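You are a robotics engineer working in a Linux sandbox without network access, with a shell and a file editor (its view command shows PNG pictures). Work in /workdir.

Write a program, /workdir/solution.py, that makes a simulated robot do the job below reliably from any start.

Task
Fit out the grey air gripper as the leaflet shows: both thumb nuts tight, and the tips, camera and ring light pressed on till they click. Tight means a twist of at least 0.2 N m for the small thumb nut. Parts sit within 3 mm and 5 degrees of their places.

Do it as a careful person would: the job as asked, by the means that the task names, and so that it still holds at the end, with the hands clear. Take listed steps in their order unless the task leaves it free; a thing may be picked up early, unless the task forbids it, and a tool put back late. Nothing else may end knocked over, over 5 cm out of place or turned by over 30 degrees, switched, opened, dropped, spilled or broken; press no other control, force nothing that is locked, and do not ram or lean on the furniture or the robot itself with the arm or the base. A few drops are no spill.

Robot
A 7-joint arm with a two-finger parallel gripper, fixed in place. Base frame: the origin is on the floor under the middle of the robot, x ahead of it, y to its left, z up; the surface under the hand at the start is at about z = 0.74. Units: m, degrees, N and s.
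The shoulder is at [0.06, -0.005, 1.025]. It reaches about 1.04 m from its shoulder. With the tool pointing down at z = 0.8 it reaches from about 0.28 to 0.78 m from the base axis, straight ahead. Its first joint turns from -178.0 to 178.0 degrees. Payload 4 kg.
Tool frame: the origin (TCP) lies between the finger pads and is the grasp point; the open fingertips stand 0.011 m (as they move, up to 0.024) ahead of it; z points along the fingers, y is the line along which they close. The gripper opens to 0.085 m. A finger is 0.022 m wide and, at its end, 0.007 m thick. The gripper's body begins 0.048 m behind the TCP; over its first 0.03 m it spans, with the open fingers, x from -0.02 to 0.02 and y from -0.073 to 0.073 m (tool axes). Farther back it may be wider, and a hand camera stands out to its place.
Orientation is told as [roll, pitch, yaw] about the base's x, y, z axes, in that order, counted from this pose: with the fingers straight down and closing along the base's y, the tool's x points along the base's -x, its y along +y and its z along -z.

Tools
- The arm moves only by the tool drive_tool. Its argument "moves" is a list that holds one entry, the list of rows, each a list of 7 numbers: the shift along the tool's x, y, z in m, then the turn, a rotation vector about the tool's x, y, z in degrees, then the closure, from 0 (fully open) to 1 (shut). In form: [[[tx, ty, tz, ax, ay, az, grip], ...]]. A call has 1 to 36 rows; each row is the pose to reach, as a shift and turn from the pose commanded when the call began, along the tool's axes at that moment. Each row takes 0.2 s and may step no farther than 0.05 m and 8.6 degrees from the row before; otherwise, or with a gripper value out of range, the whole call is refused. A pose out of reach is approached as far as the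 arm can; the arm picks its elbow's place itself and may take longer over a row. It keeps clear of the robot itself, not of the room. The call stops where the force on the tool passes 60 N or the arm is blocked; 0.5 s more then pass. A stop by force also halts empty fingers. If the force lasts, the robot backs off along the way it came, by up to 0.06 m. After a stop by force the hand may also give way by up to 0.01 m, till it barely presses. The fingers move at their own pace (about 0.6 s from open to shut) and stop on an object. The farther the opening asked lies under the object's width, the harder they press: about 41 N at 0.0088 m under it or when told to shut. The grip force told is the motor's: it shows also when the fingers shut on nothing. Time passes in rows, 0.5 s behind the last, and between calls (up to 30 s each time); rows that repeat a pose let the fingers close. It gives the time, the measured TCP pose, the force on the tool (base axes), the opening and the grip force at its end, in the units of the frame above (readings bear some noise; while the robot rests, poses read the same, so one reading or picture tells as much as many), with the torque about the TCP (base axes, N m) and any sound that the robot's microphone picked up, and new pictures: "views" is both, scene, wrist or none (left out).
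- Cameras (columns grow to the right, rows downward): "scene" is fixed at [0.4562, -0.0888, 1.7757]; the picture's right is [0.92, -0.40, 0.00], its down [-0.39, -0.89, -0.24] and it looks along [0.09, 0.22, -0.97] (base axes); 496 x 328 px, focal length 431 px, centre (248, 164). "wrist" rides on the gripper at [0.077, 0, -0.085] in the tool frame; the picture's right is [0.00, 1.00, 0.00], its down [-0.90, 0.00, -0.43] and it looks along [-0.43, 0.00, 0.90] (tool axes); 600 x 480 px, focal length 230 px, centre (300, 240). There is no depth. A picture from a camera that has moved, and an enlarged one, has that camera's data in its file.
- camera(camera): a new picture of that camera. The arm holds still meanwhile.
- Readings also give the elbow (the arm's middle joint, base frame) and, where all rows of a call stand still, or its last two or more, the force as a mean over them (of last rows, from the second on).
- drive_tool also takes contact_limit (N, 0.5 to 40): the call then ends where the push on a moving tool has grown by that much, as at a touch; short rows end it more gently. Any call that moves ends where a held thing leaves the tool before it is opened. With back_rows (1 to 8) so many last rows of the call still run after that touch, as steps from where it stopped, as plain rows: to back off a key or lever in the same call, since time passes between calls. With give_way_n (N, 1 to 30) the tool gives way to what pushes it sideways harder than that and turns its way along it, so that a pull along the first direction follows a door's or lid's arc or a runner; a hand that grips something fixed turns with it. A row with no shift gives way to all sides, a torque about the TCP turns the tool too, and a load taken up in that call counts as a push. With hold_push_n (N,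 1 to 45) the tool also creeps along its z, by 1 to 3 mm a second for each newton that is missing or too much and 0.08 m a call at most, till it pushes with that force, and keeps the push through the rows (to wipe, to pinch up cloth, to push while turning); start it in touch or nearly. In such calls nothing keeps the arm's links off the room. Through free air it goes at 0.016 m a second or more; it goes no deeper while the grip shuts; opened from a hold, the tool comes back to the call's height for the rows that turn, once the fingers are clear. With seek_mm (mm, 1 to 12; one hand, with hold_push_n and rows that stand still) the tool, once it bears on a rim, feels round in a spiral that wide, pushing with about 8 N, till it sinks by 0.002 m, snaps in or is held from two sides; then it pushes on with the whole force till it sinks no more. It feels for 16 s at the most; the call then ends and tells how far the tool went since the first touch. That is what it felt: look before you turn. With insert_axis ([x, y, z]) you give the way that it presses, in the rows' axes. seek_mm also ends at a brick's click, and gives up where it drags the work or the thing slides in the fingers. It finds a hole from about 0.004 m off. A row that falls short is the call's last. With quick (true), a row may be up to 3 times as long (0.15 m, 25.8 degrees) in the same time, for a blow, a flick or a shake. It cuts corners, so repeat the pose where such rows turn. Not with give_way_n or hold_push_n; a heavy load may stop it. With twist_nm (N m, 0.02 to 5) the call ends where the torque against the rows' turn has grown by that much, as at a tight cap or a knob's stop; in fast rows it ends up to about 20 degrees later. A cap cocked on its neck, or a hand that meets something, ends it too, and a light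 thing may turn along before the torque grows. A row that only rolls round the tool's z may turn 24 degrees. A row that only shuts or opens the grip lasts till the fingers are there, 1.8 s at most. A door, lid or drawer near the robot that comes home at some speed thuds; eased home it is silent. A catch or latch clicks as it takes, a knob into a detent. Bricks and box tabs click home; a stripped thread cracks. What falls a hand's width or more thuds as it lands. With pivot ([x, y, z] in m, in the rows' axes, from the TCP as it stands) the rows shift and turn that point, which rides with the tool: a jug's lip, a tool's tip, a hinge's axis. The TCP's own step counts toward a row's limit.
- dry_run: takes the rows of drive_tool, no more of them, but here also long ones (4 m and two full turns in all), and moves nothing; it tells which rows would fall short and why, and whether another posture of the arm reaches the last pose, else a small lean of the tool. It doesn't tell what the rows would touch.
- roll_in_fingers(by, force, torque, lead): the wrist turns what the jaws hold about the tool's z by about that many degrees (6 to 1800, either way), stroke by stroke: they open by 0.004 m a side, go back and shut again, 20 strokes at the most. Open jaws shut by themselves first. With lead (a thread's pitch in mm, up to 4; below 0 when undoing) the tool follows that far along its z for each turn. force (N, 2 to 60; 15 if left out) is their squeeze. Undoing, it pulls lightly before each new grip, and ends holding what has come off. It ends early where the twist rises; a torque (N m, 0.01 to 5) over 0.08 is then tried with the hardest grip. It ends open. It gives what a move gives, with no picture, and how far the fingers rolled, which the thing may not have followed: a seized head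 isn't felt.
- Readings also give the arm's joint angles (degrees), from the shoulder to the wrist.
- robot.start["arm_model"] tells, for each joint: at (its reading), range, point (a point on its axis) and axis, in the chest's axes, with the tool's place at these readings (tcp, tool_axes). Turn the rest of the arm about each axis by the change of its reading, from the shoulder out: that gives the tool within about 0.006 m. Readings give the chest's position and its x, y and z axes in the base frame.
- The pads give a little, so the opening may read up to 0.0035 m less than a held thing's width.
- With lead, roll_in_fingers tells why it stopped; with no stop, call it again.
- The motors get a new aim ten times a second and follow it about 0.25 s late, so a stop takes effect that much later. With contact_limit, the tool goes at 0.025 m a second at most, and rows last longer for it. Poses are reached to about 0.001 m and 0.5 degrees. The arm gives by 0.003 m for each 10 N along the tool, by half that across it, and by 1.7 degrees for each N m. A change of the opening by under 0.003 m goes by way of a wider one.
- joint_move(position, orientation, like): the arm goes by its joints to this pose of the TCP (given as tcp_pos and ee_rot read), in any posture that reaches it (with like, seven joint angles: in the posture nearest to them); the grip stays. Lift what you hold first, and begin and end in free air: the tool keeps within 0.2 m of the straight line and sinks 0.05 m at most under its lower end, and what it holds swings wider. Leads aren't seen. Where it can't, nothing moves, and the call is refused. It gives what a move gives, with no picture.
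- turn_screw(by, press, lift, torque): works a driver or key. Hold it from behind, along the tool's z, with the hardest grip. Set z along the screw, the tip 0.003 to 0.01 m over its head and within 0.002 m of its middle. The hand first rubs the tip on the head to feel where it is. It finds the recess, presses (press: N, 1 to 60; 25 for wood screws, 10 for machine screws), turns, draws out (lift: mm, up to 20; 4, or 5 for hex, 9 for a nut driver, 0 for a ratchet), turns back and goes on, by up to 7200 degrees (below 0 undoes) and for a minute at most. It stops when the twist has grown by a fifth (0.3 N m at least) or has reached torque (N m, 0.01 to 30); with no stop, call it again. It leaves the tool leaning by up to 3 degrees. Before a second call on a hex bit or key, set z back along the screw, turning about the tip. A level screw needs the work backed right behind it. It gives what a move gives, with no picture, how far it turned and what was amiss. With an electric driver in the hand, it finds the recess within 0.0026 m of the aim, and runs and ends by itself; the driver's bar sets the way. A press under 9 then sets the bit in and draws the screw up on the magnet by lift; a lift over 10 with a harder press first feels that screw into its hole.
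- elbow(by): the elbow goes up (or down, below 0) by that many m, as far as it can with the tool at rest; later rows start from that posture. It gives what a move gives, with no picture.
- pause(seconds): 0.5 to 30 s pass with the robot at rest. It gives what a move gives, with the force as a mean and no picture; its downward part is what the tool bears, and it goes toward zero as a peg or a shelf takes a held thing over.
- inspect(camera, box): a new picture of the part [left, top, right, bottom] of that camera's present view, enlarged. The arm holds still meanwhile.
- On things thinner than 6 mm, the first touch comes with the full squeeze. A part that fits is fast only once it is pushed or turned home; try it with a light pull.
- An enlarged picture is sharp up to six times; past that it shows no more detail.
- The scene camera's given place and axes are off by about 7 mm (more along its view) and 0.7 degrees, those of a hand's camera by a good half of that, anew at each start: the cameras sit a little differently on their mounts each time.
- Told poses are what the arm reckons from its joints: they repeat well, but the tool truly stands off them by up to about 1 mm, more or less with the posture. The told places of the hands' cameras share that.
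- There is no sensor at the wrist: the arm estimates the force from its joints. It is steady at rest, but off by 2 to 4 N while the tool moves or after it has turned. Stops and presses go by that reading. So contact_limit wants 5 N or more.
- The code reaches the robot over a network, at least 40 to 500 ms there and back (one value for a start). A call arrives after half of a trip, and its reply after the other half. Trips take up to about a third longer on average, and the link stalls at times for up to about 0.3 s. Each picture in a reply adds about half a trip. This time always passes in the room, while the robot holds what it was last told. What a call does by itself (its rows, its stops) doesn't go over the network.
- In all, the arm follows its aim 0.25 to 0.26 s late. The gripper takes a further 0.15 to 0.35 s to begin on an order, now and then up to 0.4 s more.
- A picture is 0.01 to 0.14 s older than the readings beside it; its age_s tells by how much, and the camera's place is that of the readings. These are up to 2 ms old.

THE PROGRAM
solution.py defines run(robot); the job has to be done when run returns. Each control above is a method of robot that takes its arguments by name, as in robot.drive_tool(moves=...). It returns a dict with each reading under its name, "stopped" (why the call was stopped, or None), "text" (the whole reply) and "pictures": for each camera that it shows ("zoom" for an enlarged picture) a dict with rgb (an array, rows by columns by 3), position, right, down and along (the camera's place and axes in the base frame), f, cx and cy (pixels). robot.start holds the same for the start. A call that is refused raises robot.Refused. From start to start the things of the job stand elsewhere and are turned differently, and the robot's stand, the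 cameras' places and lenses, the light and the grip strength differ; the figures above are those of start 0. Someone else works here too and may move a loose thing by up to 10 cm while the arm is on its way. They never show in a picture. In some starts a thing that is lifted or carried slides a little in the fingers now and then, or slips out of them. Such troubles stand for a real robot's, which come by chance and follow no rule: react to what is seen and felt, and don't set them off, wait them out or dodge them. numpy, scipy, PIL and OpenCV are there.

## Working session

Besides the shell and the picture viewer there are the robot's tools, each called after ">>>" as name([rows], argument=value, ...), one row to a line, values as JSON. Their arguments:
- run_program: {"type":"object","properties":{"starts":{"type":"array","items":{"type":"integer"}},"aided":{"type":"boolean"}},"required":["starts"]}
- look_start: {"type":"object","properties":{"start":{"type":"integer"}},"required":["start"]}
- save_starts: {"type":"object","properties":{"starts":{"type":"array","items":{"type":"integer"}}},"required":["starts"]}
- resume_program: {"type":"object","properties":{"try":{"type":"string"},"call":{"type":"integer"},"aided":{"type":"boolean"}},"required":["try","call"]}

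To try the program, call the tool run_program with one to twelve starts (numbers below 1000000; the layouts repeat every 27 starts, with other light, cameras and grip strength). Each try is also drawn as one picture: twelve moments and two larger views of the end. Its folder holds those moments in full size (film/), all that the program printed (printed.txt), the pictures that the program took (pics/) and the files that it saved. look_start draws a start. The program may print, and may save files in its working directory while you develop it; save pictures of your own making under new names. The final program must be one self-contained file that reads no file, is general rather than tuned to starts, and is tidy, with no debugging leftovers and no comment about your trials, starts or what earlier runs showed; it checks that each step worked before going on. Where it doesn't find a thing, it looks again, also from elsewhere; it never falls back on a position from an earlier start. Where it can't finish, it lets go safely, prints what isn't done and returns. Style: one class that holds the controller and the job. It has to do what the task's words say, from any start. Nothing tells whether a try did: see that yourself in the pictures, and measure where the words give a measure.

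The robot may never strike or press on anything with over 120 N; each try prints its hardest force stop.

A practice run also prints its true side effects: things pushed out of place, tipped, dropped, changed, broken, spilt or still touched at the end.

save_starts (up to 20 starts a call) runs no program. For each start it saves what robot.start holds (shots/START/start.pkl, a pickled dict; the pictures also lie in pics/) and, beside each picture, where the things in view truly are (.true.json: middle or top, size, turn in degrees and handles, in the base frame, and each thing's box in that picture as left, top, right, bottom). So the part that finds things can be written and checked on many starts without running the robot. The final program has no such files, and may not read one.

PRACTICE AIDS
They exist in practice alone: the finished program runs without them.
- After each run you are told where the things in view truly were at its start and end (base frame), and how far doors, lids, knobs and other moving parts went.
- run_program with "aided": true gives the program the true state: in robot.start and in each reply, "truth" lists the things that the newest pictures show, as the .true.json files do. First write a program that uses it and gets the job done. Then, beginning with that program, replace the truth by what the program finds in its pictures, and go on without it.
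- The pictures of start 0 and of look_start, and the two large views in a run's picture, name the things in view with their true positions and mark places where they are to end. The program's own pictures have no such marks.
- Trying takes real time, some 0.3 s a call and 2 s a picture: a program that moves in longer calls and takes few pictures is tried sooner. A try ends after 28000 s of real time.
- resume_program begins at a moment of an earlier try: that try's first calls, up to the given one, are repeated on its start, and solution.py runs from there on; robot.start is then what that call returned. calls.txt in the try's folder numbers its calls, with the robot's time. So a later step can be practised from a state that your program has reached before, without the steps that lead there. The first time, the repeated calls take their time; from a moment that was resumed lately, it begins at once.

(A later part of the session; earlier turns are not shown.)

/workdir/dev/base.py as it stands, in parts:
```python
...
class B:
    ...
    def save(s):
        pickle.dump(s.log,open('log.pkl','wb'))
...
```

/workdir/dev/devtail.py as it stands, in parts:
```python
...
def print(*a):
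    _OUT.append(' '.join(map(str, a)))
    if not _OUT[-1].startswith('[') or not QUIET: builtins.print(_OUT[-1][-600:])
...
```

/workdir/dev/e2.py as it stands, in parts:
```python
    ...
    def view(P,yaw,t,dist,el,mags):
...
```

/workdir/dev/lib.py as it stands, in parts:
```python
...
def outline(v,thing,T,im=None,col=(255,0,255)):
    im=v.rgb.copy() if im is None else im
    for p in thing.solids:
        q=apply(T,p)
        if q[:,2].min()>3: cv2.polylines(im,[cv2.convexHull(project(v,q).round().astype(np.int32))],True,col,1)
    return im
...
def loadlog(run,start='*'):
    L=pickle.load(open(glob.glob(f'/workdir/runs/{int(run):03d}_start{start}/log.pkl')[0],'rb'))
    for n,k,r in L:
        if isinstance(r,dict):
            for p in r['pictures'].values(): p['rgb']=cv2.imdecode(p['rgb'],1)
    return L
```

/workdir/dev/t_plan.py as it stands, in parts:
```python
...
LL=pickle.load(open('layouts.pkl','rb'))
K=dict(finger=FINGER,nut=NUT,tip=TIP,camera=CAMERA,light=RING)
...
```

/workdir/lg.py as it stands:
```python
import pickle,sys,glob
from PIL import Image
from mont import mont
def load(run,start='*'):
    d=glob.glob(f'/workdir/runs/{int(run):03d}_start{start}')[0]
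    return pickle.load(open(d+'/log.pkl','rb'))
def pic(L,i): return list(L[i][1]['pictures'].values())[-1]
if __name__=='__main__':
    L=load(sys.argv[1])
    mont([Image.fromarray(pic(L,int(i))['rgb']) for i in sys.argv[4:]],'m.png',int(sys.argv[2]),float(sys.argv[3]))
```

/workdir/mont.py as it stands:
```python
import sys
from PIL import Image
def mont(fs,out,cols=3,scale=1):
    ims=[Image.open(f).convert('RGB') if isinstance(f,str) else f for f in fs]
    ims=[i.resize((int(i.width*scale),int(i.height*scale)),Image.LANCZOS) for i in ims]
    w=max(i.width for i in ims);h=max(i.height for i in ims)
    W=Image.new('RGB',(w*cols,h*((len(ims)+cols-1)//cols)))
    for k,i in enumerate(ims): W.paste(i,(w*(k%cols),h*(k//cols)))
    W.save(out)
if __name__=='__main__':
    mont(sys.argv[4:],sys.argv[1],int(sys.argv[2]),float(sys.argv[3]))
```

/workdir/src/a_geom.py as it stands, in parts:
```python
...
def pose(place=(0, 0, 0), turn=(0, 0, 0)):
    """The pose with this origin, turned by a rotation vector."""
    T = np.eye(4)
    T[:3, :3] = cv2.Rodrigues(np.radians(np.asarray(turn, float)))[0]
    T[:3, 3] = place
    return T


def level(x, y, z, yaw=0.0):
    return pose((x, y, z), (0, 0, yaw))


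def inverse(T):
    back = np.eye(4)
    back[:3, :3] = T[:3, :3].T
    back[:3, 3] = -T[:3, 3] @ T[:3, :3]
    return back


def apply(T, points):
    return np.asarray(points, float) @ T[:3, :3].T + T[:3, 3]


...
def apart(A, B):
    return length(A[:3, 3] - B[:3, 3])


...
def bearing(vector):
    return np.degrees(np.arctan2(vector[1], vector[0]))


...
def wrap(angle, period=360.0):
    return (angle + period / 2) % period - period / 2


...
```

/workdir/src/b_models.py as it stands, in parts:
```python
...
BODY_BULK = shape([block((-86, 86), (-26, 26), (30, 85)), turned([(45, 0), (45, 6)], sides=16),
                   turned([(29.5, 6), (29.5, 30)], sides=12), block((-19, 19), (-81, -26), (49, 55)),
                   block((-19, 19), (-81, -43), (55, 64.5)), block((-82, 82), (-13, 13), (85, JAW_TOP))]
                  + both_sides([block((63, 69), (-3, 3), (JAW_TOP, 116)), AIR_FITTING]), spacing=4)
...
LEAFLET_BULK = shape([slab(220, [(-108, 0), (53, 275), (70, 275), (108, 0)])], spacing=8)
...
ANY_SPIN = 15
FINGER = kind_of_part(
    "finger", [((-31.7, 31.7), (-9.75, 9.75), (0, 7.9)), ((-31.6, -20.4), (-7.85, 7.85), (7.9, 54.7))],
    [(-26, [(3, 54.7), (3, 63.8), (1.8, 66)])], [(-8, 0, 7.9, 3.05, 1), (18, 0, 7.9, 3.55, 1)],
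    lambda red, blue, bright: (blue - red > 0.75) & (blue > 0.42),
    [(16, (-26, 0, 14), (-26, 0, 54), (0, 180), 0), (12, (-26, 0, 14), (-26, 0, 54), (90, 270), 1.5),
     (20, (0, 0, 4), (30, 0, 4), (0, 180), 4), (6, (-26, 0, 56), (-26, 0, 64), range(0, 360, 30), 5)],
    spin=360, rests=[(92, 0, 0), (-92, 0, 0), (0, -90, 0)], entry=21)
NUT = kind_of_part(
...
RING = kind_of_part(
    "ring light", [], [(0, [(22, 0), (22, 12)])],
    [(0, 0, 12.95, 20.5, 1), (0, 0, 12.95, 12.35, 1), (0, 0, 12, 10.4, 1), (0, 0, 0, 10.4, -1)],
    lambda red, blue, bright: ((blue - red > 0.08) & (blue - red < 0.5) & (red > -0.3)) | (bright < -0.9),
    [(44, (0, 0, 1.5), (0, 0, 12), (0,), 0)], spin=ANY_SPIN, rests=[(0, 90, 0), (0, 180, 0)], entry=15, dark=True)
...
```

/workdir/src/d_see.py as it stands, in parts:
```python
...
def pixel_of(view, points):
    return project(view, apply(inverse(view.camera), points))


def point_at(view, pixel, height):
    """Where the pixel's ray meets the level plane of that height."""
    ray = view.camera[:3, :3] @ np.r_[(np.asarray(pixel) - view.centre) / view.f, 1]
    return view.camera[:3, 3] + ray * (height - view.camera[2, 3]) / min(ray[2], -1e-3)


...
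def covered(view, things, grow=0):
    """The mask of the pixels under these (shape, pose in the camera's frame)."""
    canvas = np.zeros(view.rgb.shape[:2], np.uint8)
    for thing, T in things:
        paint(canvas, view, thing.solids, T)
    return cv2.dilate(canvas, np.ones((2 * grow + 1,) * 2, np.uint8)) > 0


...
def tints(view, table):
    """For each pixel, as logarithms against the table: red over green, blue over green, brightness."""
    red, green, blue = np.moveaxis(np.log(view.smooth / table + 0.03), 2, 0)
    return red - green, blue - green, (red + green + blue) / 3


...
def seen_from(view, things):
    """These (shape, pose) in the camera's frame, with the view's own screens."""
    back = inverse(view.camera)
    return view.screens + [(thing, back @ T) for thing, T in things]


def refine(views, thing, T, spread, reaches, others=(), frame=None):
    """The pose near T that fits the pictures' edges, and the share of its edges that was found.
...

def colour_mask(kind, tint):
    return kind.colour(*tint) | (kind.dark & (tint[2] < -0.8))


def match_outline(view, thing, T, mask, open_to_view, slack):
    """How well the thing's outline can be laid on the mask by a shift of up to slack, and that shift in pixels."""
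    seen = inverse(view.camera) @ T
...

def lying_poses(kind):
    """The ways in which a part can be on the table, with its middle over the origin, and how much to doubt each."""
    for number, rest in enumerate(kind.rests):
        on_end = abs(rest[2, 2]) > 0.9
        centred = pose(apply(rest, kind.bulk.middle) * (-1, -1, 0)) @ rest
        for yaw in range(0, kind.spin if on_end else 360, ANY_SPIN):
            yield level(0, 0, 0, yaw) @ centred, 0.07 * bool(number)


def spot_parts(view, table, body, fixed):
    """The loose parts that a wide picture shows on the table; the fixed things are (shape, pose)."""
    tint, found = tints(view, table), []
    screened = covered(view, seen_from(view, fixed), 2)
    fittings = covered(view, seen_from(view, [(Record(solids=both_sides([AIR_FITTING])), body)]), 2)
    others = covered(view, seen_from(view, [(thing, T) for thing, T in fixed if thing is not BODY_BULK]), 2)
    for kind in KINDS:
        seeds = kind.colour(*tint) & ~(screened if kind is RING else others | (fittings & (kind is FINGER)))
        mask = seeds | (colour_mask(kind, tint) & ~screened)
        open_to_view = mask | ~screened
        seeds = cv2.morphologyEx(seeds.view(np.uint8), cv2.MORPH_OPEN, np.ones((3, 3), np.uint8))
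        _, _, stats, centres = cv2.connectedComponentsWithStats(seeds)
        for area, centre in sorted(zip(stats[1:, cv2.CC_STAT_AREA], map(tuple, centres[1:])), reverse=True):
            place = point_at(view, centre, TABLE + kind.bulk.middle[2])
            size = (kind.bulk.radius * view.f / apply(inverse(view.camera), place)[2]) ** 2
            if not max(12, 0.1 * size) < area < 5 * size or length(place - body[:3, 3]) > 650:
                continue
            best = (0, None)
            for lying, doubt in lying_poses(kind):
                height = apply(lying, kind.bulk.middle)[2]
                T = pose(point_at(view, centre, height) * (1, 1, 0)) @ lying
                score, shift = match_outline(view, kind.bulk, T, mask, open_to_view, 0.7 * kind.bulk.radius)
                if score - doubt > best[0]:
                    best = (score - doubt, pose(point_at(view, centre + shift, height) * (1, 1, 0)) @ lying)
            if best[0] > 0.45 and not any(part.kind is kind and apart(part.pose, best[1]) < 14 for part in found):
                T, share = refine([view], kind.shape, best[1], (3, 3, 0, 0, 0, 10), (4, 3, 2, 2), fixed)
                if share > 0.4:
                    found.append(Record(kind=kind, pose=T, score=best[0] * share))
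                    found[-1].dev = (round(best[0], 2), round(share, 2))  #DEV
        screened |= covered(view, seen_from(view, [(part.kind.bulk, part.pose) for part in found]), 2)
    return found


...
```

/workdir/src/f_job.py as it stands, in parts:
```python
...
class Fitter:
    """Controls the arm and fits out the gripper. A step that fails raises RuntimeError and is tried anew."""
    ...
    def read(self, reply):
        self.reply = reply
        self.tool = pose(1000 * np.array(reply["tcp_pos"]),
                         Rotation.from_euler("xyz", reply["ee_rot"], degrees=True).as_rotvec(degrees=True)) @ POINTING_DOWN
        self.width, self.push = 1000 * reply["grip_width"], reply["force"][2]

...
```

View /workdir/start0/pics/000_wrist.png

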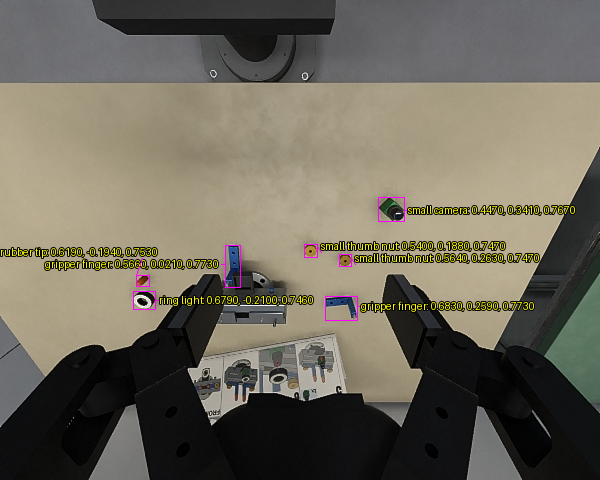

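```bash
cd /workdir/dev && cat > t_parts.py <<'EOF'
from lib import *
import os
from t_plan import LL,K,bodyof
class Replay:
    "feeds logged replies"
    class Refused(Exception): pass
    def __init__(s,L): s.L=L; s.i=0; s.start=L[0][2]
    def __getattr__(s,n):
        def f(**k):
            s.i+=1
            assert s.L[s.i][0]==n,(s.i,s.L[s.i][0],n)
            return s.L[s.i][2]
        return f
def survey(run,st):
    fn=f'/tmp/sv_{run}_{st}.pkl'
    if not os.path.exists(fn):
        F=Fitter(Replay(loadlog(run,st))); W=[]
        F.note_parts=W.append
        m0=F.mount
        F.survey()
        v=F.first_view; v.camera=v.camera@inverse(m0)@F.mount; v.screens=[(s,inverse(F.mount)) for s,_ in v.screens]
        pickle.dump((W,v,F.mount,F.body,F.leaflet,F.table),open(fn,'wb'))
    return pickle.load(open(fn,'rb'))
if __name__=='__main__':
    for st in map(int,sys.argv[1:]):
        W,v0,mount,body,leaf,table=survey(11,st)
        truth=[(K[n],Q) for n,Q in LL[st][1]]
        res={k:[] for k in range(len(truth))}; false=[]
        t=time.time()
        for j,v in enumerate([v0]+W):
            got=spot_parts(v,table,body,[(BODY_BULK,body),(LEAFLET_BULK,leaf)])
            for k in res: res[k].append('      -       ')
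            for p in got:
                k=min(res,key=lambda k:apart(truth[k][1],p.pose)+1000*(truth[k][0] is not p.kind))
                d=apart(truth[k][1],p.pose)
                if d<25:
                    a=abs(wrap(bearing(p.pose[:,0])-bearing(truth[k][1][:,0]),p.kind.spin)) if p.kind.spin!=15 else 0
                    res[k][-1]=f"{d:4.1f}{'L' if p.pose[2,2]<.9 else 'A' if a>6 else ' '}{p.dev[0]:.2f} {p.dev[1]:.2f}"
                else: false.append(f"{j} {p.kind.name} {p.pose[:3,3].round()} {p.dev[0]:.2f} {p.dev[1]:.2f}")
        print('start',st,f'{time.time()-t:.1f}s')
        for k in res: print(f'{truth[k][0].name:11s}',' | '.join(res[k]))
        print(' false:',false)
EOF
export OMP_NUM_THREADS=1 OPENBLAS_NUM_THREADS=1; (python t_parts.py 1 4 5 6 8 9 > /tmp/a.txt 2>&1 &  python t_parts.py 11 12 13 14 15 17 > /tmp/b.txt 2>&1; wait); grep -v "^body\|^leaf\|^calib" /tmp/a.txt /tmp/b.txt -h
```

```text
start 1 3.4s
finger       0.6 0.65 0.90 |       -        |       -        |  2.5 0.67 0.89 |       -        |  1.4 0.60 0.87
finger       1.8 0.65 0.75 |  1.3 0.71 0.92 |  0.7 0.73 0.91 |  2.1 0.60 0.84 |  1.7 0.61 0.70 |  1.5 0.75 0.94
thumb nut   16.3L0.62 0.72 |  1.9 0.81 0.92 |  2.0 0.86 0.86 |       -        |  2.3 0.66 0.98 | 14.2L0.70 0.75
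rubber tip        -        |       -        |  1.1 0.60 1.00 |       -        |       -        |       -       
thumb nut   15.9L0.73 0.81 |       -        |  1.3 0.94 0.91 |  0.8 0.91 1.00 |  1.1 0.78 0.91 |  1.3 0.89 0.91
rubber tip   1.8 0.47 0.95 |       -        |  1.0 0.58 0.97 |       -        |  1.7 0.56 0.97 |  1.6 0.60 0.97
camera       4.1 0.72 0.85 |       -        |       -        |       -        |  2.3 0.85 0.78 |  4.0A0.78 0.82
ring light        -        |       -        |       -        |       -        |  0.6 0.84 0.86 |  0.6 0.79 0.96
 false: ['4 finger [468. 315. 740.] 0.63 0.43', '4 ring light [403. 347. 762.] 0.53 0.89', '4 ring light [394. 360. 762.] 0.46 0.83']
start 4 3.9s
finger       0.7 0.57 0.77 |       -        |       -        |  0.7 0.74 0.87 |       -        |  1.1 0.60 0.74
finger       1.4 0.72 0.92 |       -        |       -        |  0.7 0.70 0.92 |  4.0A0.67 0.72 |  1.5 0.73 0.95
thumb nut    1.2 0.77 0.85 |  1.2 0.79 1.00 |  0.7 0.85 0.94 |  0.3 0.92 0.95 |  0.5 0.85 0.95 | 15.2L0.75 0.78
rubber tip   3.9 0.53 0.79 |  1.4 0.54 0.97 |       -        |       -        |  9.9L0.65 0.87 |       -       
thumb nut   14.9L0.72 0.72 |       -        |       -        |       -        |  0.7 0.92 0.98 |       -       
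rubber tip        -        |  0.1 0.46 0.98 |  0.6 0.60 1.00 |       -        |  1.2 0.48 0.98 |  1.5 0.47 0.99
camera       0.9 0.69 0.89 |  1.2 0.62 0.87 |  0.7 0.72 0.87 |  0.9 0.79 0.84 |  0.2 0.79 0.90 |       -       
ring light   0.9 0.45 1.00 |  0.9 0.80 0.94 |  0.6 0.69 0.96 |  0.2 0.80 0.99 |  0.9 0.77 0.81 |  1.5 0.71 0.97
 false: ['1 ring light [540. 354. 762.] 0.50 0.66']
start 5 3.1s
finger            -        |  0.9 0.64 0.88 |       -        |       -        |  0.9 0.53 0.84 |       -       
finger      11.1A0.58 0.73 |       -        |       -        |       -        |       -        |       -       
thumb nut   17.5L0.66 0.61 |  0.9 0.92 0.91 |  1.0 0.93 0.94 | 15.8L0.82 0.74 |  0.3 0.74 0.97 |  0.6 0.93 0.87
rubber tip        -        |       -        |       -        |  1.7 0.52 0.96 |       -        |       -       
thumb nut   18.0L0.65 0.65 |  1.1 0.91 0.91 |  0.9 0.95 0.87 | 14.9L0.78 0.77 | 17.3L0.83 0.60 |       -       
rubber tip        -        |       -        |  1.1 0.46 0.96 |  1.3 0.61 0.84 |  1.1 0.54 0.97 |  0.8 0.48 0.96
camera       2.5 0.77 0.81 |       -        |       -        |       -        |  0.6 0.77 0.87 |       -       
ring light        -        |  0.7 0.82 0.98 |  0.8 0.84 0.98 |  1.6 0.84 0.98 |  0.9 0.75 0.64 |  0.8 0.79 0.96
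 false: ['0 ring light [768. 309. 762.] 0.57 0.86', '1 ring light [641. -41. 762.] 0.58 0.76', '2 ring light [642. -39. 762.] 0.61 0.59', '3 ring light [636. -47. 762.] 0.60 0.71', '4 ring light [649. -32. 762.] 0.54 0.52', '5 ring light [643. -26. 740.] 0.56 0.47', '5 ring light [772. 315. 762.] 0.50 0.85']
start 6 4.5s
finger       2.2 0.62 0.83 |  1.5 0.81 0.94 | 10.8 0.82 0.49 |  1.8 0.71 0.95 |  1.6 0.53 0.74 |  1.9 0.55 0.95
finger            -        |       -        |  2.1 0.57 0.79 |  2.4 0.49 0.86 |       -        |  3.6 0.69 0.84
thumb nut   22.4L0.61 0.69 |  2.6 0.84 0.89 |       -        |       -        |  3.3 0.81 0.94 | 20.9L0.66 0.53
rubber tip        -        |  2.3 0.50 0.96 |  2.5 0.65 0.97 |       -        |  2.8 0.63 0.98 |       -       
thumb nut   13.6L0.66 0.63 |  1.1 0.89 0.85 |  0.9 0.83 0.94 |  0.7 0.77 1.00 |  0.9 0.93 0.89 | 18.0L0.63 0.58
rubber tip        -        |       -        |  1.0 0.51 0.97 |  7.5 0.53 0.57 |       -        |       -       
camera            -        |       -        |       -        |  1.4 0.69 0.81 |  1.5 0.85 0.87 |       -       
ring light   5.5 0.85 0.98 |  2.3 0.84 0.98 |       -        |       -        |  2.1 0.87 0.76 |       -       
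 false: ['1 ring light [652. 141. 762.] 0.59 0.66', '1 ring light [ 724. -133.  762.] 0.58 0.70', '2 ring light [659. 146. 762.] 0.52 0.81', '5 ring light [659. 149. 762.] 0.68 0.69']
start 8 4.5s
finger       3.1 0.67 0.90 |  1.2 0.81 0.96 |  0.8 0.74 0.96 |  1.2 0.70 0.89 |  0.7 0.69 0.85 |  0.5 0.83 0.98
finger            -        |  1.8 0.74 0.87 |  5.0A0.53 0.82 |  2.5 0.69 0.76 |  2.0 0.78 0.93 |  2.6 0.71 0.88
thumb nut    3.3 0.80 0.95 |  0.5 0.91 0.93 |  0.2 0.91 0.88 |  0.5 0.96 0.95 |  0.7 0.86 0.94 |  0.7 0.91 1.00
rubber tip   2.4 0.51 0.96 |  0.9 0.62 1.00 |       -        |  0.9 0.53 0.97 |  1.1 0.52 0.97 |  1.2 0.53 0.98
thumb nut   19.3L0.80 0.78 |  1.2 0.83 1.00 |  1.1 0.89 0.89 |  1.2 0.95 1.00 |  1.4 0.88 0.99 |  2.1 0.92 0.94
rubber tip        -        |  0.2 0.46 0.96 |  0.2 0.65 0.98 |       -        |  0.3 0.70 0.96 |  0.7 0.64 0.98
camera       3.6 0.81 0.83 |  1.8 0.53 0.83 |  1.6 0.67 0.93 |  1.3 0.76 0.88 |  2.1 0.87 0.81 |  1.8 0.74 0.84
ring light   3.2 0.77 0.99 |  0.2 0.77 0.99 |  0.0 0.78 0.87 |  0.5 0.80 0.99 |  0.4 0.83 0.95 |  0.6 0.78 0.87
 false: []
start 9 3.9s
finger       4.1A0.53 0.52 |       -        |  0.2 0.55 0.93 |  1.1 0.47 0.69 |  1.0 0.73 0.93 |  1.7 0.72 0.97
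finger       1.3 0.56 0.81 |       -        |       -        |  1.4 0.74 0.93 |       -        |  2.6 0.61 0.81
thumb nut   17.5L0.75 0.65 |  1.4 0.94 0.90 |  1.0 0.96 0.96 | 17.4L0.80 0.68 |  0.1 0.85 0.95 | 17.0L0.72 0.55
rubber tip        -        |       -        |  0.4 0.50 0.98 |       -        |  0.7 0.70 0.97 |  1.1 0.58 0.96
thumb nut   17.2L0.73 0.60 |  0.7 0.83 0.98 |  0.5 0.89 0.99 | 14.9L0.74 0.75 |  0.5 0.88 0.96 |       -       
rubber tip        -        |  0.7 0.49 0.98 |  0.4 0.62 1.00 |       -        |  0.9 0.55 0.97 |       -       
camera       2.8 0.82 0.84 |  1.0 0.70 0.86 |  0.6 0.80 0.83 |  0.5 0.76 0.82 |  0.1 0.73 0.87 |  0.4 0.51 0.75
ring light   1.4 0.78 0.98 |       -        |       -        |  1.6 0.86 0.95 |  2.1 0.89 0.99 |  1.5 0.90 0.99
 false: ['1 ring light [582. 318. 762.] 0.50 1.00']
start 11 3.9s
finger            -        |  0.9 0.65 0.88 |  1.7 0.70 0.88 |  1.6 0.65 0.85 |  1.3 0.79 0.88 |  1.8 0.67 0.80
finger       1.8 0.65 0.79 |  0.6 0.61 0.79 |  1.0 0.65 0.70 |  0.8 0.61 0.80 |  0.5 0.81 0.94 |  0.8 0.67 0.92
thumb nut    0.6 0.77 0.99 |       -        |       -        |  0.5 0.89 0.96 |  3.8 0.78 0.73 | 14.7L0.75 0.74
rubber tip        -        |       -        |  0.2 0.58 1.00 |  8.8 0.57 0.67 |  0.7 0.48 0.98 |       -       
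thumb nut   21.0L0.71 0.56 | 15.1L0.72 0.79 |  4.1 0.74 0.66 |  2.0 0.80 0.89 |       -        |  1.9 0.85 0.94
rubber tip        -        |       -        |  1.2 0.52 0.97 |       -        |  1.4 0.56 0.98 |  0.6 0.53 0.97
camera       0.8 0.75 0.81 |       -        |  1.1 0.91 0.87 |       -        |  0.8 0.87 0.81 |       -       
ring light   0.8 0.84 0.99 |  0.5 0.83 0.97 |  0.8 0.84 0.85 |  1.8 0.86 0.98 |  1.6 0.85 0.98 |  1.1 0.78 0.89
 false: ['1 ring light [662. -99. 762.] 0.47 0.62', '1 ring light [ 632. -196.  762.] 0.48 0.67', '5 ring light [672. -99. 762.] 0.66 0.65']
start 12 4.6s
finger       3.3 0.61 0.71 |  1.4 0.76 0.98 |  1.2 0.82 0.95 |  0.6 0.68 0.80 |  0.9 0.62 0.85 |  0.4 0.70 0.96
finger       5.6 0.45 0.80 |  3.0 0.69 0.82 |       -        |       -        |  1.5 0.73 0.91 |       -       
thumb nut         -        |       -        |  0.7 0.94 0.92 |  0.8 0.92 1.00 |  0.4 0.88 0.94 |  0.5 0.91 0.92
rubber tip   3.8 0.50 0.94 |  0.8 0.61 0.98 |       -        |  1.1 0.55 0.97 |  0.8 0.55 0.96 |  0.7 0.54 0.96
thumb nut         -        | 16.6L0.74 0.81 |       -        |  1.1 0.93 1.00 |  0.7 0.91 0.96 |       -       
rubber tip        -        |       -        |  8.2L0.53 0.93 |  1.7 0.45 0.89 |       -        |  2.0 0.67 1.00
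camera       2.1A0.75 0.82 |       -        |       -        |  1.2 0.87 0.85 |  1.0 0.81 0.87 |  0.9 0.81 0.88
ring light   3.6 0.86 0.99 |  1.2 0.83 0.99 |  0.8 0.84 0.97 |  0.5 0.81 0.99 |  0.7 0.86 0.79 |  1.4 0.83 0.86
 false: ['2 ring light [ 674. -279.  740.] 0.51 0.52']
start 13 5.0s
finger       1.8 0.49 0.65 |  0.7 0.63 0.83 |  1.1 0.63 0.85 |  0.8 0.74 0.92 |  0.9 0.65 0.79 |  1.1 0.49 0.77
finger       1.6A0.74 0.72 |  0.8 0.74 0.96 |  0.3 0.75 0.96 |  0.9 0.57 0.76 |  1.1 0.60 0.65 |  0.2 0.64 0.93
thumb nut   17.7L0.68 0.59 |       -        |       -        |  1.9 0.94 0.84 |       -        | 18.9L0.72 0.59
rubber tip        -        |  0.5 0.45 0.87 |  0.9 0.53 0.95 |       -        |  0.4 0.55 0.95 |  1.3 0.49 0.93
thumb nut   17.0L0.61 0.46 |       -        |  6.4 0.46 0.67 |       -        |       -        |       -       
rubber tip        -        |       -        |       -        |       -        |  1.4 0.57 0.95 |  1.9 0.55 0.95
camera       1.2 0.69 0.80 |       -        |  0.2 0.60 0.85 |  0.8 0.47 0.78 |  0.4 0.80 0.77 |  0.4 0.65 0.77
ring light        -        |  0.8 0.79 0.98 |  0.9 0.83 0.98 |  0.4 0.83 0.98 |  1.8 0.78 0.68 |  2.1 0.80 0.95
 false: ['2 ring light [1122.  191.  740.] 0.57 0.52']
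start 14 4.8s
finger       2.0 0.68 0.79 |  1.3 0.61 0.88 |  1.1 0.65 0.84 |  2.6 0.55 0.83 |  1.6 0.70 0.86 |  1.7 0.74 0.96
finger       1.1 0.70 0.79 |  0.9 0.73 0.94 |  0.3 0.78 0.94 |  1.5 0.63 0.88 |  1.6 0.70 0.92 |  1.2 0.75 0.93
thumb nut    0.4 0.83 1.00 |  1.2 0.79 1.00 |  0.9 0.95 1.00 |  0.9 0.85 0.97 |  1.1 0.91 0.99 |       -       
rubber tip   0.8 0.50 0.96 |       -        |  0.4 0.56 0.98 |       -        |  1.3 0.60 0.99 |  0.9 0.57 0.98
thumb nut    1.3 0.74 0.94 |  0.5 0.93 1.00 |  0.8 0.89 1.00 |       -        |  1.5 0.89 0.98 |  1.2 0.80 0.97
rubber tip        -        |  0.6 0.54 0.97 |  1.2 0.67 0.96 |  1.2 0.47 0.98 |       -        |       -       
camera       1.7 0.84 0.79 |  0.8 0.76 0.75 |  1.1 0.85 0.79 |  0.5 0.77 0.86 |       -        |  0.6 0.88 0.84
ring light   0.7 0.77 0.97 |       -        |       -        |  0.4 0.83 0.99 |  2.0 0.90 0.98 |  0.9 0.85 0.99
 false: []
start 15 3.8s
finger       0.8 0.56 0.75 |  0.9 0.68 0.92 |  0.7 0.68 0.86 |  0.2A0.75 0.69 |  0.4 0.73 0.95 |  0.5 0.68 0.91
finger       1.1 0.73 0.86 |       -        |       -        |  1.3 0.71 0.89 |  0.5 0.65 0.87 |  0.8 0.66 0.87
thumb nut    4.7 0.72 0.84 |  3.5 0.73 0.82 |  2.4 0.83 0.85 |  3.6 0.82 0.78 |       -        |  2.0 0.89 0.93
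rubber tip   1.9 0.55 0.97 |  1.5 0.54 0.97 |  1.4 0.68 0.98 |  0.8 0.48 0.94 |  0.7 0.64 0.98 |  0.9 0.63 1.00
thumb nut   15.0L0.77 0.77 |       -        |       -        |  1.1 0.85 1.00 |  1.0 0.89 1.00 |  1.6 0.85 1.00
rubber tip   1.9 0.55 0.82 |  1.8 0.51 0.99 |  1.5 0.65 0.97 |  0.8 0.60 1.00 |  0.6 0.70 0.97 |  1.4 0.50 0.96
camera            -        |  1.7 0.83 0.79 |  1.2 0.84 0.80 |  1.2 0.88 0.83 |       -        |  1.0 0.92 0.86
ring light   1.4 0.81 1.00 |  1.1 0.75 0.91 |  0.7 0.81 0.78 |  1.1 0.75 0.92 |  1.1 0.79 1.00 |  1.2 0.81 1.00
 false: []
start 17 4.3s
finger       1.1 0.58 0.73 |  1.4 0.76 0.98 |  1.5 0.80 0.84 |  1.5 0.64 0.82 |  1.5 0.57 0.62 |  0.9 0.74 0.88
finger            -        |       -        | 11.0A0.50 0.64 |       -        |       -        | 11.8A0.58 0.53
thumb nut   16.3L0.69 0.68 |       -        |       -        |  1.8 0.91 1.00 | 14.8L0.84 0.61 |  1.1 0.91 0.85
rubber tip        -        |       -        |  1.0 0.59 0.95 |       -        |  1.5 0.60 0.96 |       -       
thumb nut         -        | 16.4L0.77 0.78 |       -        |  1.5 0.91 0.82 |  0.9 0.95 1.00 | 17.3L0.70 0.70
rubber tip        -        |       -        |       -        |       -        |  0.3 0.67 0.97 |       -       
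camera      16.0L0.65 0.92 |  0.6 0.81 0.79 |  1.5 0.87 0.74 |  1.5 0.83 0.83 |  2.0 0.82 0.72 |  1.7 0.78 0.76
ring light   2.7 0.87 0.97 |  1.2 0.83 0.96 |  0.3 0.83 0.91 |  1.3 0.85 0.98 |  0.4 0.86 0.98 |  0.6 0.83 0.99
 false: ['1 ring light [ 297. -784.  762.] 0.64 0.82', '3 ring light [ 305. -784.  762.] 0.66 0.78', '3 ring light [ 293. -791.  762.] 0.51 0.82']
```

```bash
cd /workdir/dev && cat > t.py <<'EOF'
from t_parts import *
ims=[]
def crop(st,j,k):
    W,v0,mount,body,leaf,table=survey(11,st); v=([v0]+W)[j]
    n,Q=LL[st][1][k]; kind=K[n]
    c=pixel_of(v,apply(Q,kind.bulk.middle)).round().astype(int)
    tint=tints(v,table); m=colour_mask(kind,tint)*127+kind.colour(*tint)*128
    R=36 if kind is FINGER else 18
    g=lambda a:cv2.resize(cv2.getRectSubPix(a.astype(np.uint8),(2*R+1,2*R+1),tuple(map(float,c))),(185,185),interpolation=cv2.INTER_NEAREST)
    return np.vstack([g(v.rgb),g(outline(v,kind.bulk,inverse(v.camera)@Q,np.dstack([m]*3).astype(np.uint8)))])
rows=[[(1,2,3),(1,4,5),(4,1,5),(5,2,5),(8,1,5),(13,1,3),(1,1,5)],[(1,0,2),(1,5,2),(5,3,2),(5,4,4),(9,3,2),(13,2,4),(13,4,4)],[(5,0,1),(5,5,1),(5,1,0),(5,2,0),(17,2,1),(17,5,1),(6,5,0)]]
Image.fromarray(np.vstack([np.hstack([crop(*a) for a in r]) for r in rows])).save('/workdir/m.png')
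EOF
python t.py
```

```text
(no output)
```

View /workdir/m.png

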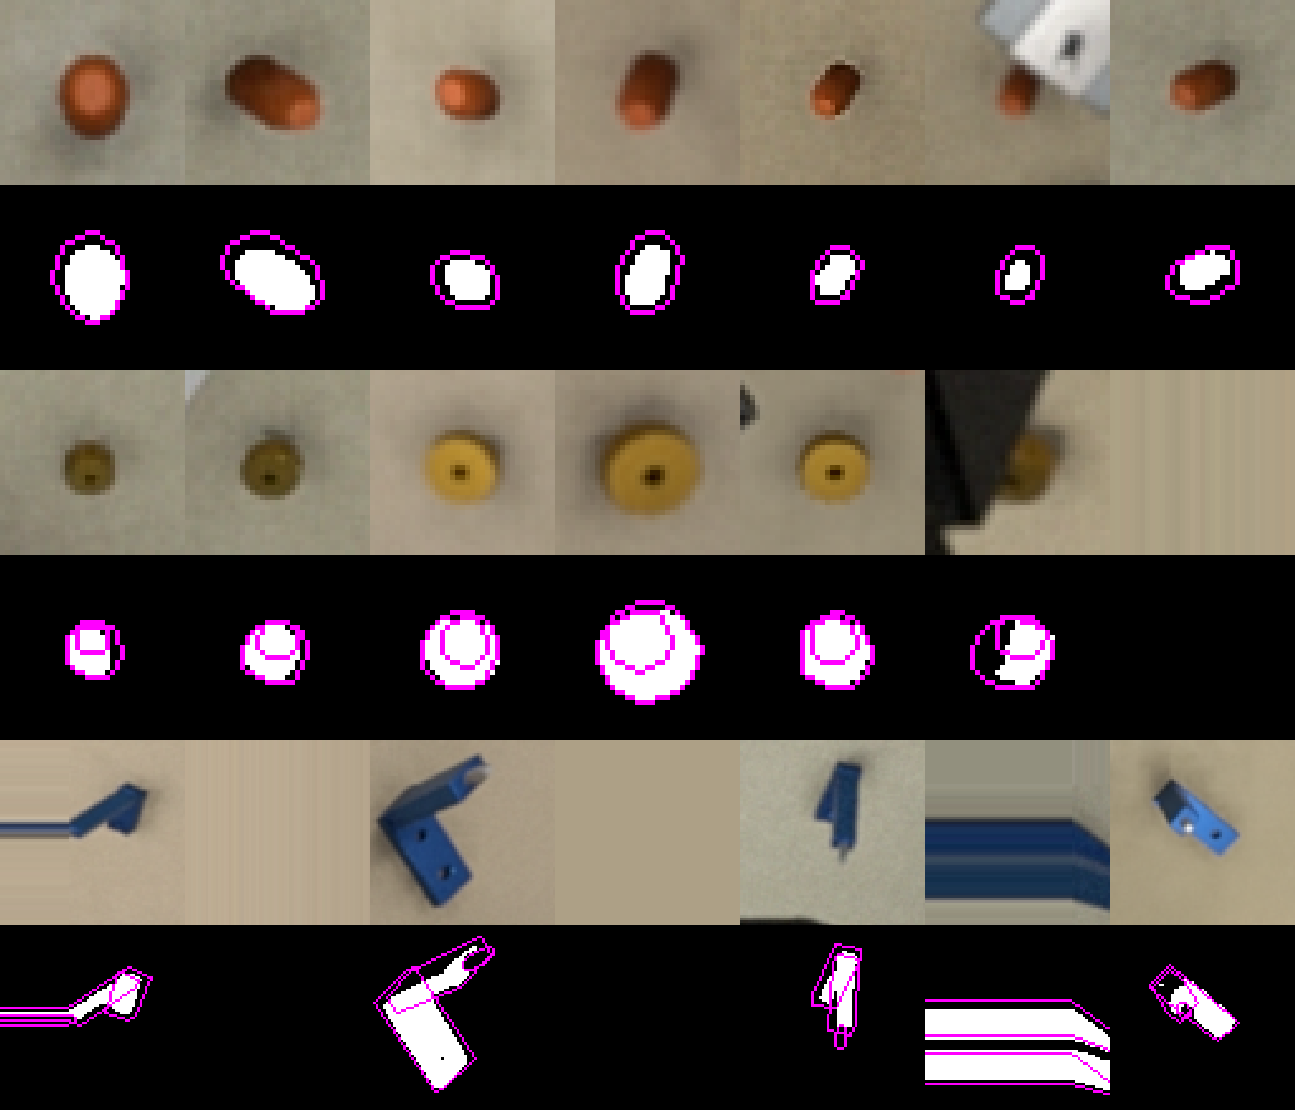

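```bash
cd /workdir && python - <<'EOF'
import re
p='src/d_see.py'; s=open(p).read()
s=s.replace('''def colour_mask(kind, tint):
    return kind.colour(*tint) | (kind.dark & (tint[2] < -0.8))
''','''def colour_mask(kind, tint):
    """The pixels of the part's colour, with the shaded ones beside them."""
    own = kind.colour(*tint)
    beside = cv2.dilate(own.view(np.uint8), np.ones((5, 5), np.uint8)) > 0
    return own | (beside & (tint[2] < -0.4)) | (kind.dark & (tint[2] < -0.8))
''')
a=s.index('def lying_poses'); b=s.index('def spot_parts')
s=s[:a]+'''def rest_on_table(view, kind, pixel, mask, open_to_view, fixed):
    """How a part that shows about this pixel rests on the table, with a score for the match."""
    def matches(rest):
        middle = apply(rest, kind.bulk.middle)
        for yaw in range(0, kind.spin if abs(rest[2, 2]) > 0.9 else 360, ANY_SPIN):
            centred = level(0, 0, 0, yaw) @ level(*-middle[:2], 0) @ rest
            T = level(*point_at(view, pixel, middle[2])[:2], 0) @ centred
            score, shift = match_outline(view, kind.bulk, T, mask, open_to_view, 0.7 * kind.bulk.radius)
            yield (score - 0.1 * (rest is not kind.rests[0]),
                   level(*point_at(view, pixel + shift, middle[2])[:2], 0) @ centred)

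    guesses = heapq.nlargest(4, itertools.chain(*map(matches, kind.rests)), key=lambda guess: guess[0])
    best = Record(kind=kind, pose=guesses[0][1], score=0.0)
    for score, guess in guesses:
        if score > max(0.45, guesses[0][0] - 0.12):
            T, share = refine([view], kind.shape, guess, (3, 3, 0, 0, 0, 10), (4, 3, 2, 2), fixed)
            if score * share > best.score:
                best.pose, best.score = T, score * share
                best.dev = (round(float(score), 2), round(float(share), 2))  #DEV
    return best


'''+s[b:]
a=s.index('            best = (0, None)\n            for lying'); b=s.index('        screened |= covered(view, seen_from(view, [(part.kind.bulk')
s=s[:a]+'''            part = rest_on_table(view, kind, centre, mask, open_to_view, fixed)
            if part.score > 0.27 and not any(other.kind is kind and apart(other.pose, part.pose) < 14 for other in found):
                found.append(part)
'''+s[b:]
open(p,'w').write(s)
p='src/b_models.py'; s=open(p).read()
s=s.replace("(0, -90, 0)], entry=21)","(0, -90, 0)], entry=21, dark=True)")
open(p,'w').write(s)
EOF
cd dev; export OMP_NUM_THREADS=1 OPENBLAS_NUM_THREADS=1; (python t_parts.py 1 4 5 6 8 9 > /tmp/a.txt 2>&1 &  python t_parts.py 11 12 13 14 15 17 > /tmp/b.txt 2>&1; wait); grep -h "start\|false\|[0-9][LA]0\|Error" /tmp/a.txt /tmp/b.txt; head -11 /tmp/a.txt
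```

```text
start 1 4.9s
camera       4.1 0.77 0.85 |       -        |       -        |       -        |  2.3 0.88 0.78 |  4.1A0.82 0.83
 false: ['0 ring light [586. 173. 762.] 0.47 0.72', '2 ring light [555.  72. 762.] 0.46 0.93', '3 ring light [624.  10. 762.] 0.45 0.69']
start 4 4.5s
rubber tip   8.2L0.71 0.96 |  1.4 0.76 0.97 |       -        |       -        |  1.2 0.81 0.98 |  9.0L0.58 0.94
 false: ['2 ring light [582. 140. 762.] 0.50 0.56', '2 ring light [570.  54. 762.] 0.47 0.67', '5 ring light [530.  47. 740.] 0.61 0.54']
start 5 3.8s
 false: ['1 ring light [641. -41. 762.] 0.59 0.76', '2 ring light [632. -33. 762.] 0.59 0.64', '3 ring light [636. -47. 762.] 0.63 0.72', '4 ring light [647. -30. 762.] 0.50 0.71', '5 ring light [640. -36. 740.] 0.73 0.53']
start 6 5.3s
rubber tip        -        |  2.3 0.74 0.96 |  2.5 0.84 0.97 |       -        |  2.8 0.85 0.96 | 10.4L0.57 0.90
 false: ['1 ring light [649. 153. 740.] 0.74 0.73', '2 ring light [659. 146. 762.] 0.48 0.81', '2 ring light [561.  52. 762.] 0.51 0.78', '5 ring light [649. 155. 762.] 0.68 0.81']
start 8 5.7s
 false: ['0 ring light [694. 142. 740.] 0.45 0.61', '2 ring light [668. 157. 762.] 0.48 0.65']
start 9 5.1s
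thumb nut    1.4 0.85 0.97 |  1.4 0.95 0.90 |  1.0 0.96 0.96 |  0.8 0.85 1.00 |  0.1 0.94 0.94 | 17.7L0.69 0.59
 false: ['1 ring light [582. 318. 762.] 0.47 1.00', '2 ring light [625.  22. 762.] 0.51 0.60']
start 11 5.9s
thumb nut    5.9 0.83 0.75 |  1.2 0.72 0.90 | 13.8L0.81 0.70 |  2.0 0.86 0.89 |       -        |  1.9 0.91 0.94
 false: ['1 ring light [670. -94. 740.] 0.56 0.57', '1 ring light [ 644. -196.  762.] 0.51 0.79', '3 ring light [ 663. -100.  740.] 0.58 0.64', '4 ring light [ 569. -225.  762.] 0.49 0.71', '5 ring light [662. -92. 762.] 0.62 0.67']
start 12 5.3s
rubber tip   9.0L0.62 0.93 |  2.6 0.65 0.83 |  8.3L0.70 0.93 |  9.5L0.71 0.95 |       -        |  2.0 0.75 1.00
 false: ['5 ring light [ 668. -250.  762.] 0.48 0.86']
start 13 5.9s
thumb nut    4.7 0.81 0.81 |       -        | 18.6L0.48 0.87 |       -        |       -        |       -       
 false: ['2 ring light [1107.  183.  762.] 0.49 0.65']
start 14 5.5s
 false: ['4 ring light [605. 170. 762.] 0.53 1.00', '5 ring light [1120.  440.  740.] 0.80 0.40']
start 15 5.2s
rubber tip   9.0L0.62 0.99 |  1.8 0.81 0.98 |  1.5 0.87 0.97 |  0.8 0.87 1.00 |  0.6 0.92 0.97 |  1.4 0.77 0.96
 false: ['0 ring light [ 587. -173.  762.] 0.45 0.67', '2 ring light [ 575. -128.  762.] 0.48 0.63']
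start 17 5.4s
camera      16.0L0.73 0.92 |  0.6 0.88 0.79 |  1.5 0.88 0.74 |  1.5 0.87 0.83 |  2.0 0.88 0.72 |  1.7 0.85 0.76
 false: ['5 ring light [ 409. -455.  762.] 0.53 0.69']
start 1 4.9s
finger       0.6 0.71 0.90 |       -        |       -        |  2.5 0.79 0.89 |  1.9 0.76 0.86 |  1.4 0.76 0.87
finger       1.8 0.84 0.75 |  1.3 0.79 0.92 |  0.7 0.81 0.91 |  2.1 0.77 0.84 |  1.7 0.79 0.71 |  1.5 0.80 0.94
thumb nut    2.4 0.78 0.83 |  1.9 0.90 0.92 |  2.0 0.93 0.86 |       -        |  2.3 0.66 0.98 |  1.8 0.84 0.81
rubber tip   0.9 0.67 0.96 |  0.7 0.72 0.96 |  1.0 0.81 1.00 |  0.8 0.66 0.98 |       -        |  1.4 0.64 0.97
thumb nut    0.7 0.80 0.94 |       -        |  1.3 0.93 0.92 |  0.8 0.91 1.00 |  1.1 0.91 0.91 |  1.3 0.90 0.90
rubber tip   1.8 0.73 0.95 |  1.3 0.77 0.97 |  1.1 0.82 0.97 |  1.5 0.68 0.80 |  1.7 0.80 0.98 |  1.6 0.86 0.97
camera       4.1 0.77 0.85 |       -        |       -        |       -        |  2.3 0.88 0.78 |  4.1A0.82 0.83
ring light        -        |       -        |       -        |       -        |  0.6 0.87 0.86 |  0.6 0.89 0.96
 false: ['0 ring light [586. 173. 762.] 0.47 0.72', '2 ring light [555.  72. 762.] 0.46 0.93', '3 ring light [624.  10. 762.] 0.45 0.69']
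start 4 4.5s
```

```bash
cd /workdir/dev && cat > t.py <<'EOF'
from t_parts import *
def crop(st,j,P):
    W,v0,mount,body,leaf,table=survey(11,st); v=([v0]+W)[j]
    kind=RING
    if P is None: P=LL[st][1][7][1][:3,3]
    c=pixel_of(v,np.array(P,float)).round().astype(int)
    tint=tints(v,table); m=colour_mask(kind,tint)*127+kind.colour(*tint)*128
    R=45
    g=lambda a:cv2.resize(cv2.getRectSubPix(a.astype(np.uint8),(2*R+1,2*R+1),tuple(map(float,c))),(182,182),interpolation=cv2.INTER_NEAREST)
    return np.vstack([g(v.rgb),g(outline(v,BODY_BULK,inverse(v.camera)@body,np.dstack([m]*3).astype(np.uint8)))])
rows=[[(5,1,(641,-41,762)),(5,5,(640,-36,740)),(6,1,(649,153,740)),(6,5,(649,155,762)),(11,5,(662,-92,762)),(14,4,(605,170,762)),(1,2,(555,72,762))],[(1,4,None),(4,0,None),(4,2,None),(5,4,None),(13,4,None),(17,2,None),(9,5,None)]]
Image.fromarray(np.vstack([np.hstack([crop(*a) for a in r]) for r in rows])).save('/workdir/m.png')
EOF
python t.py
```

```text
(no output)
```

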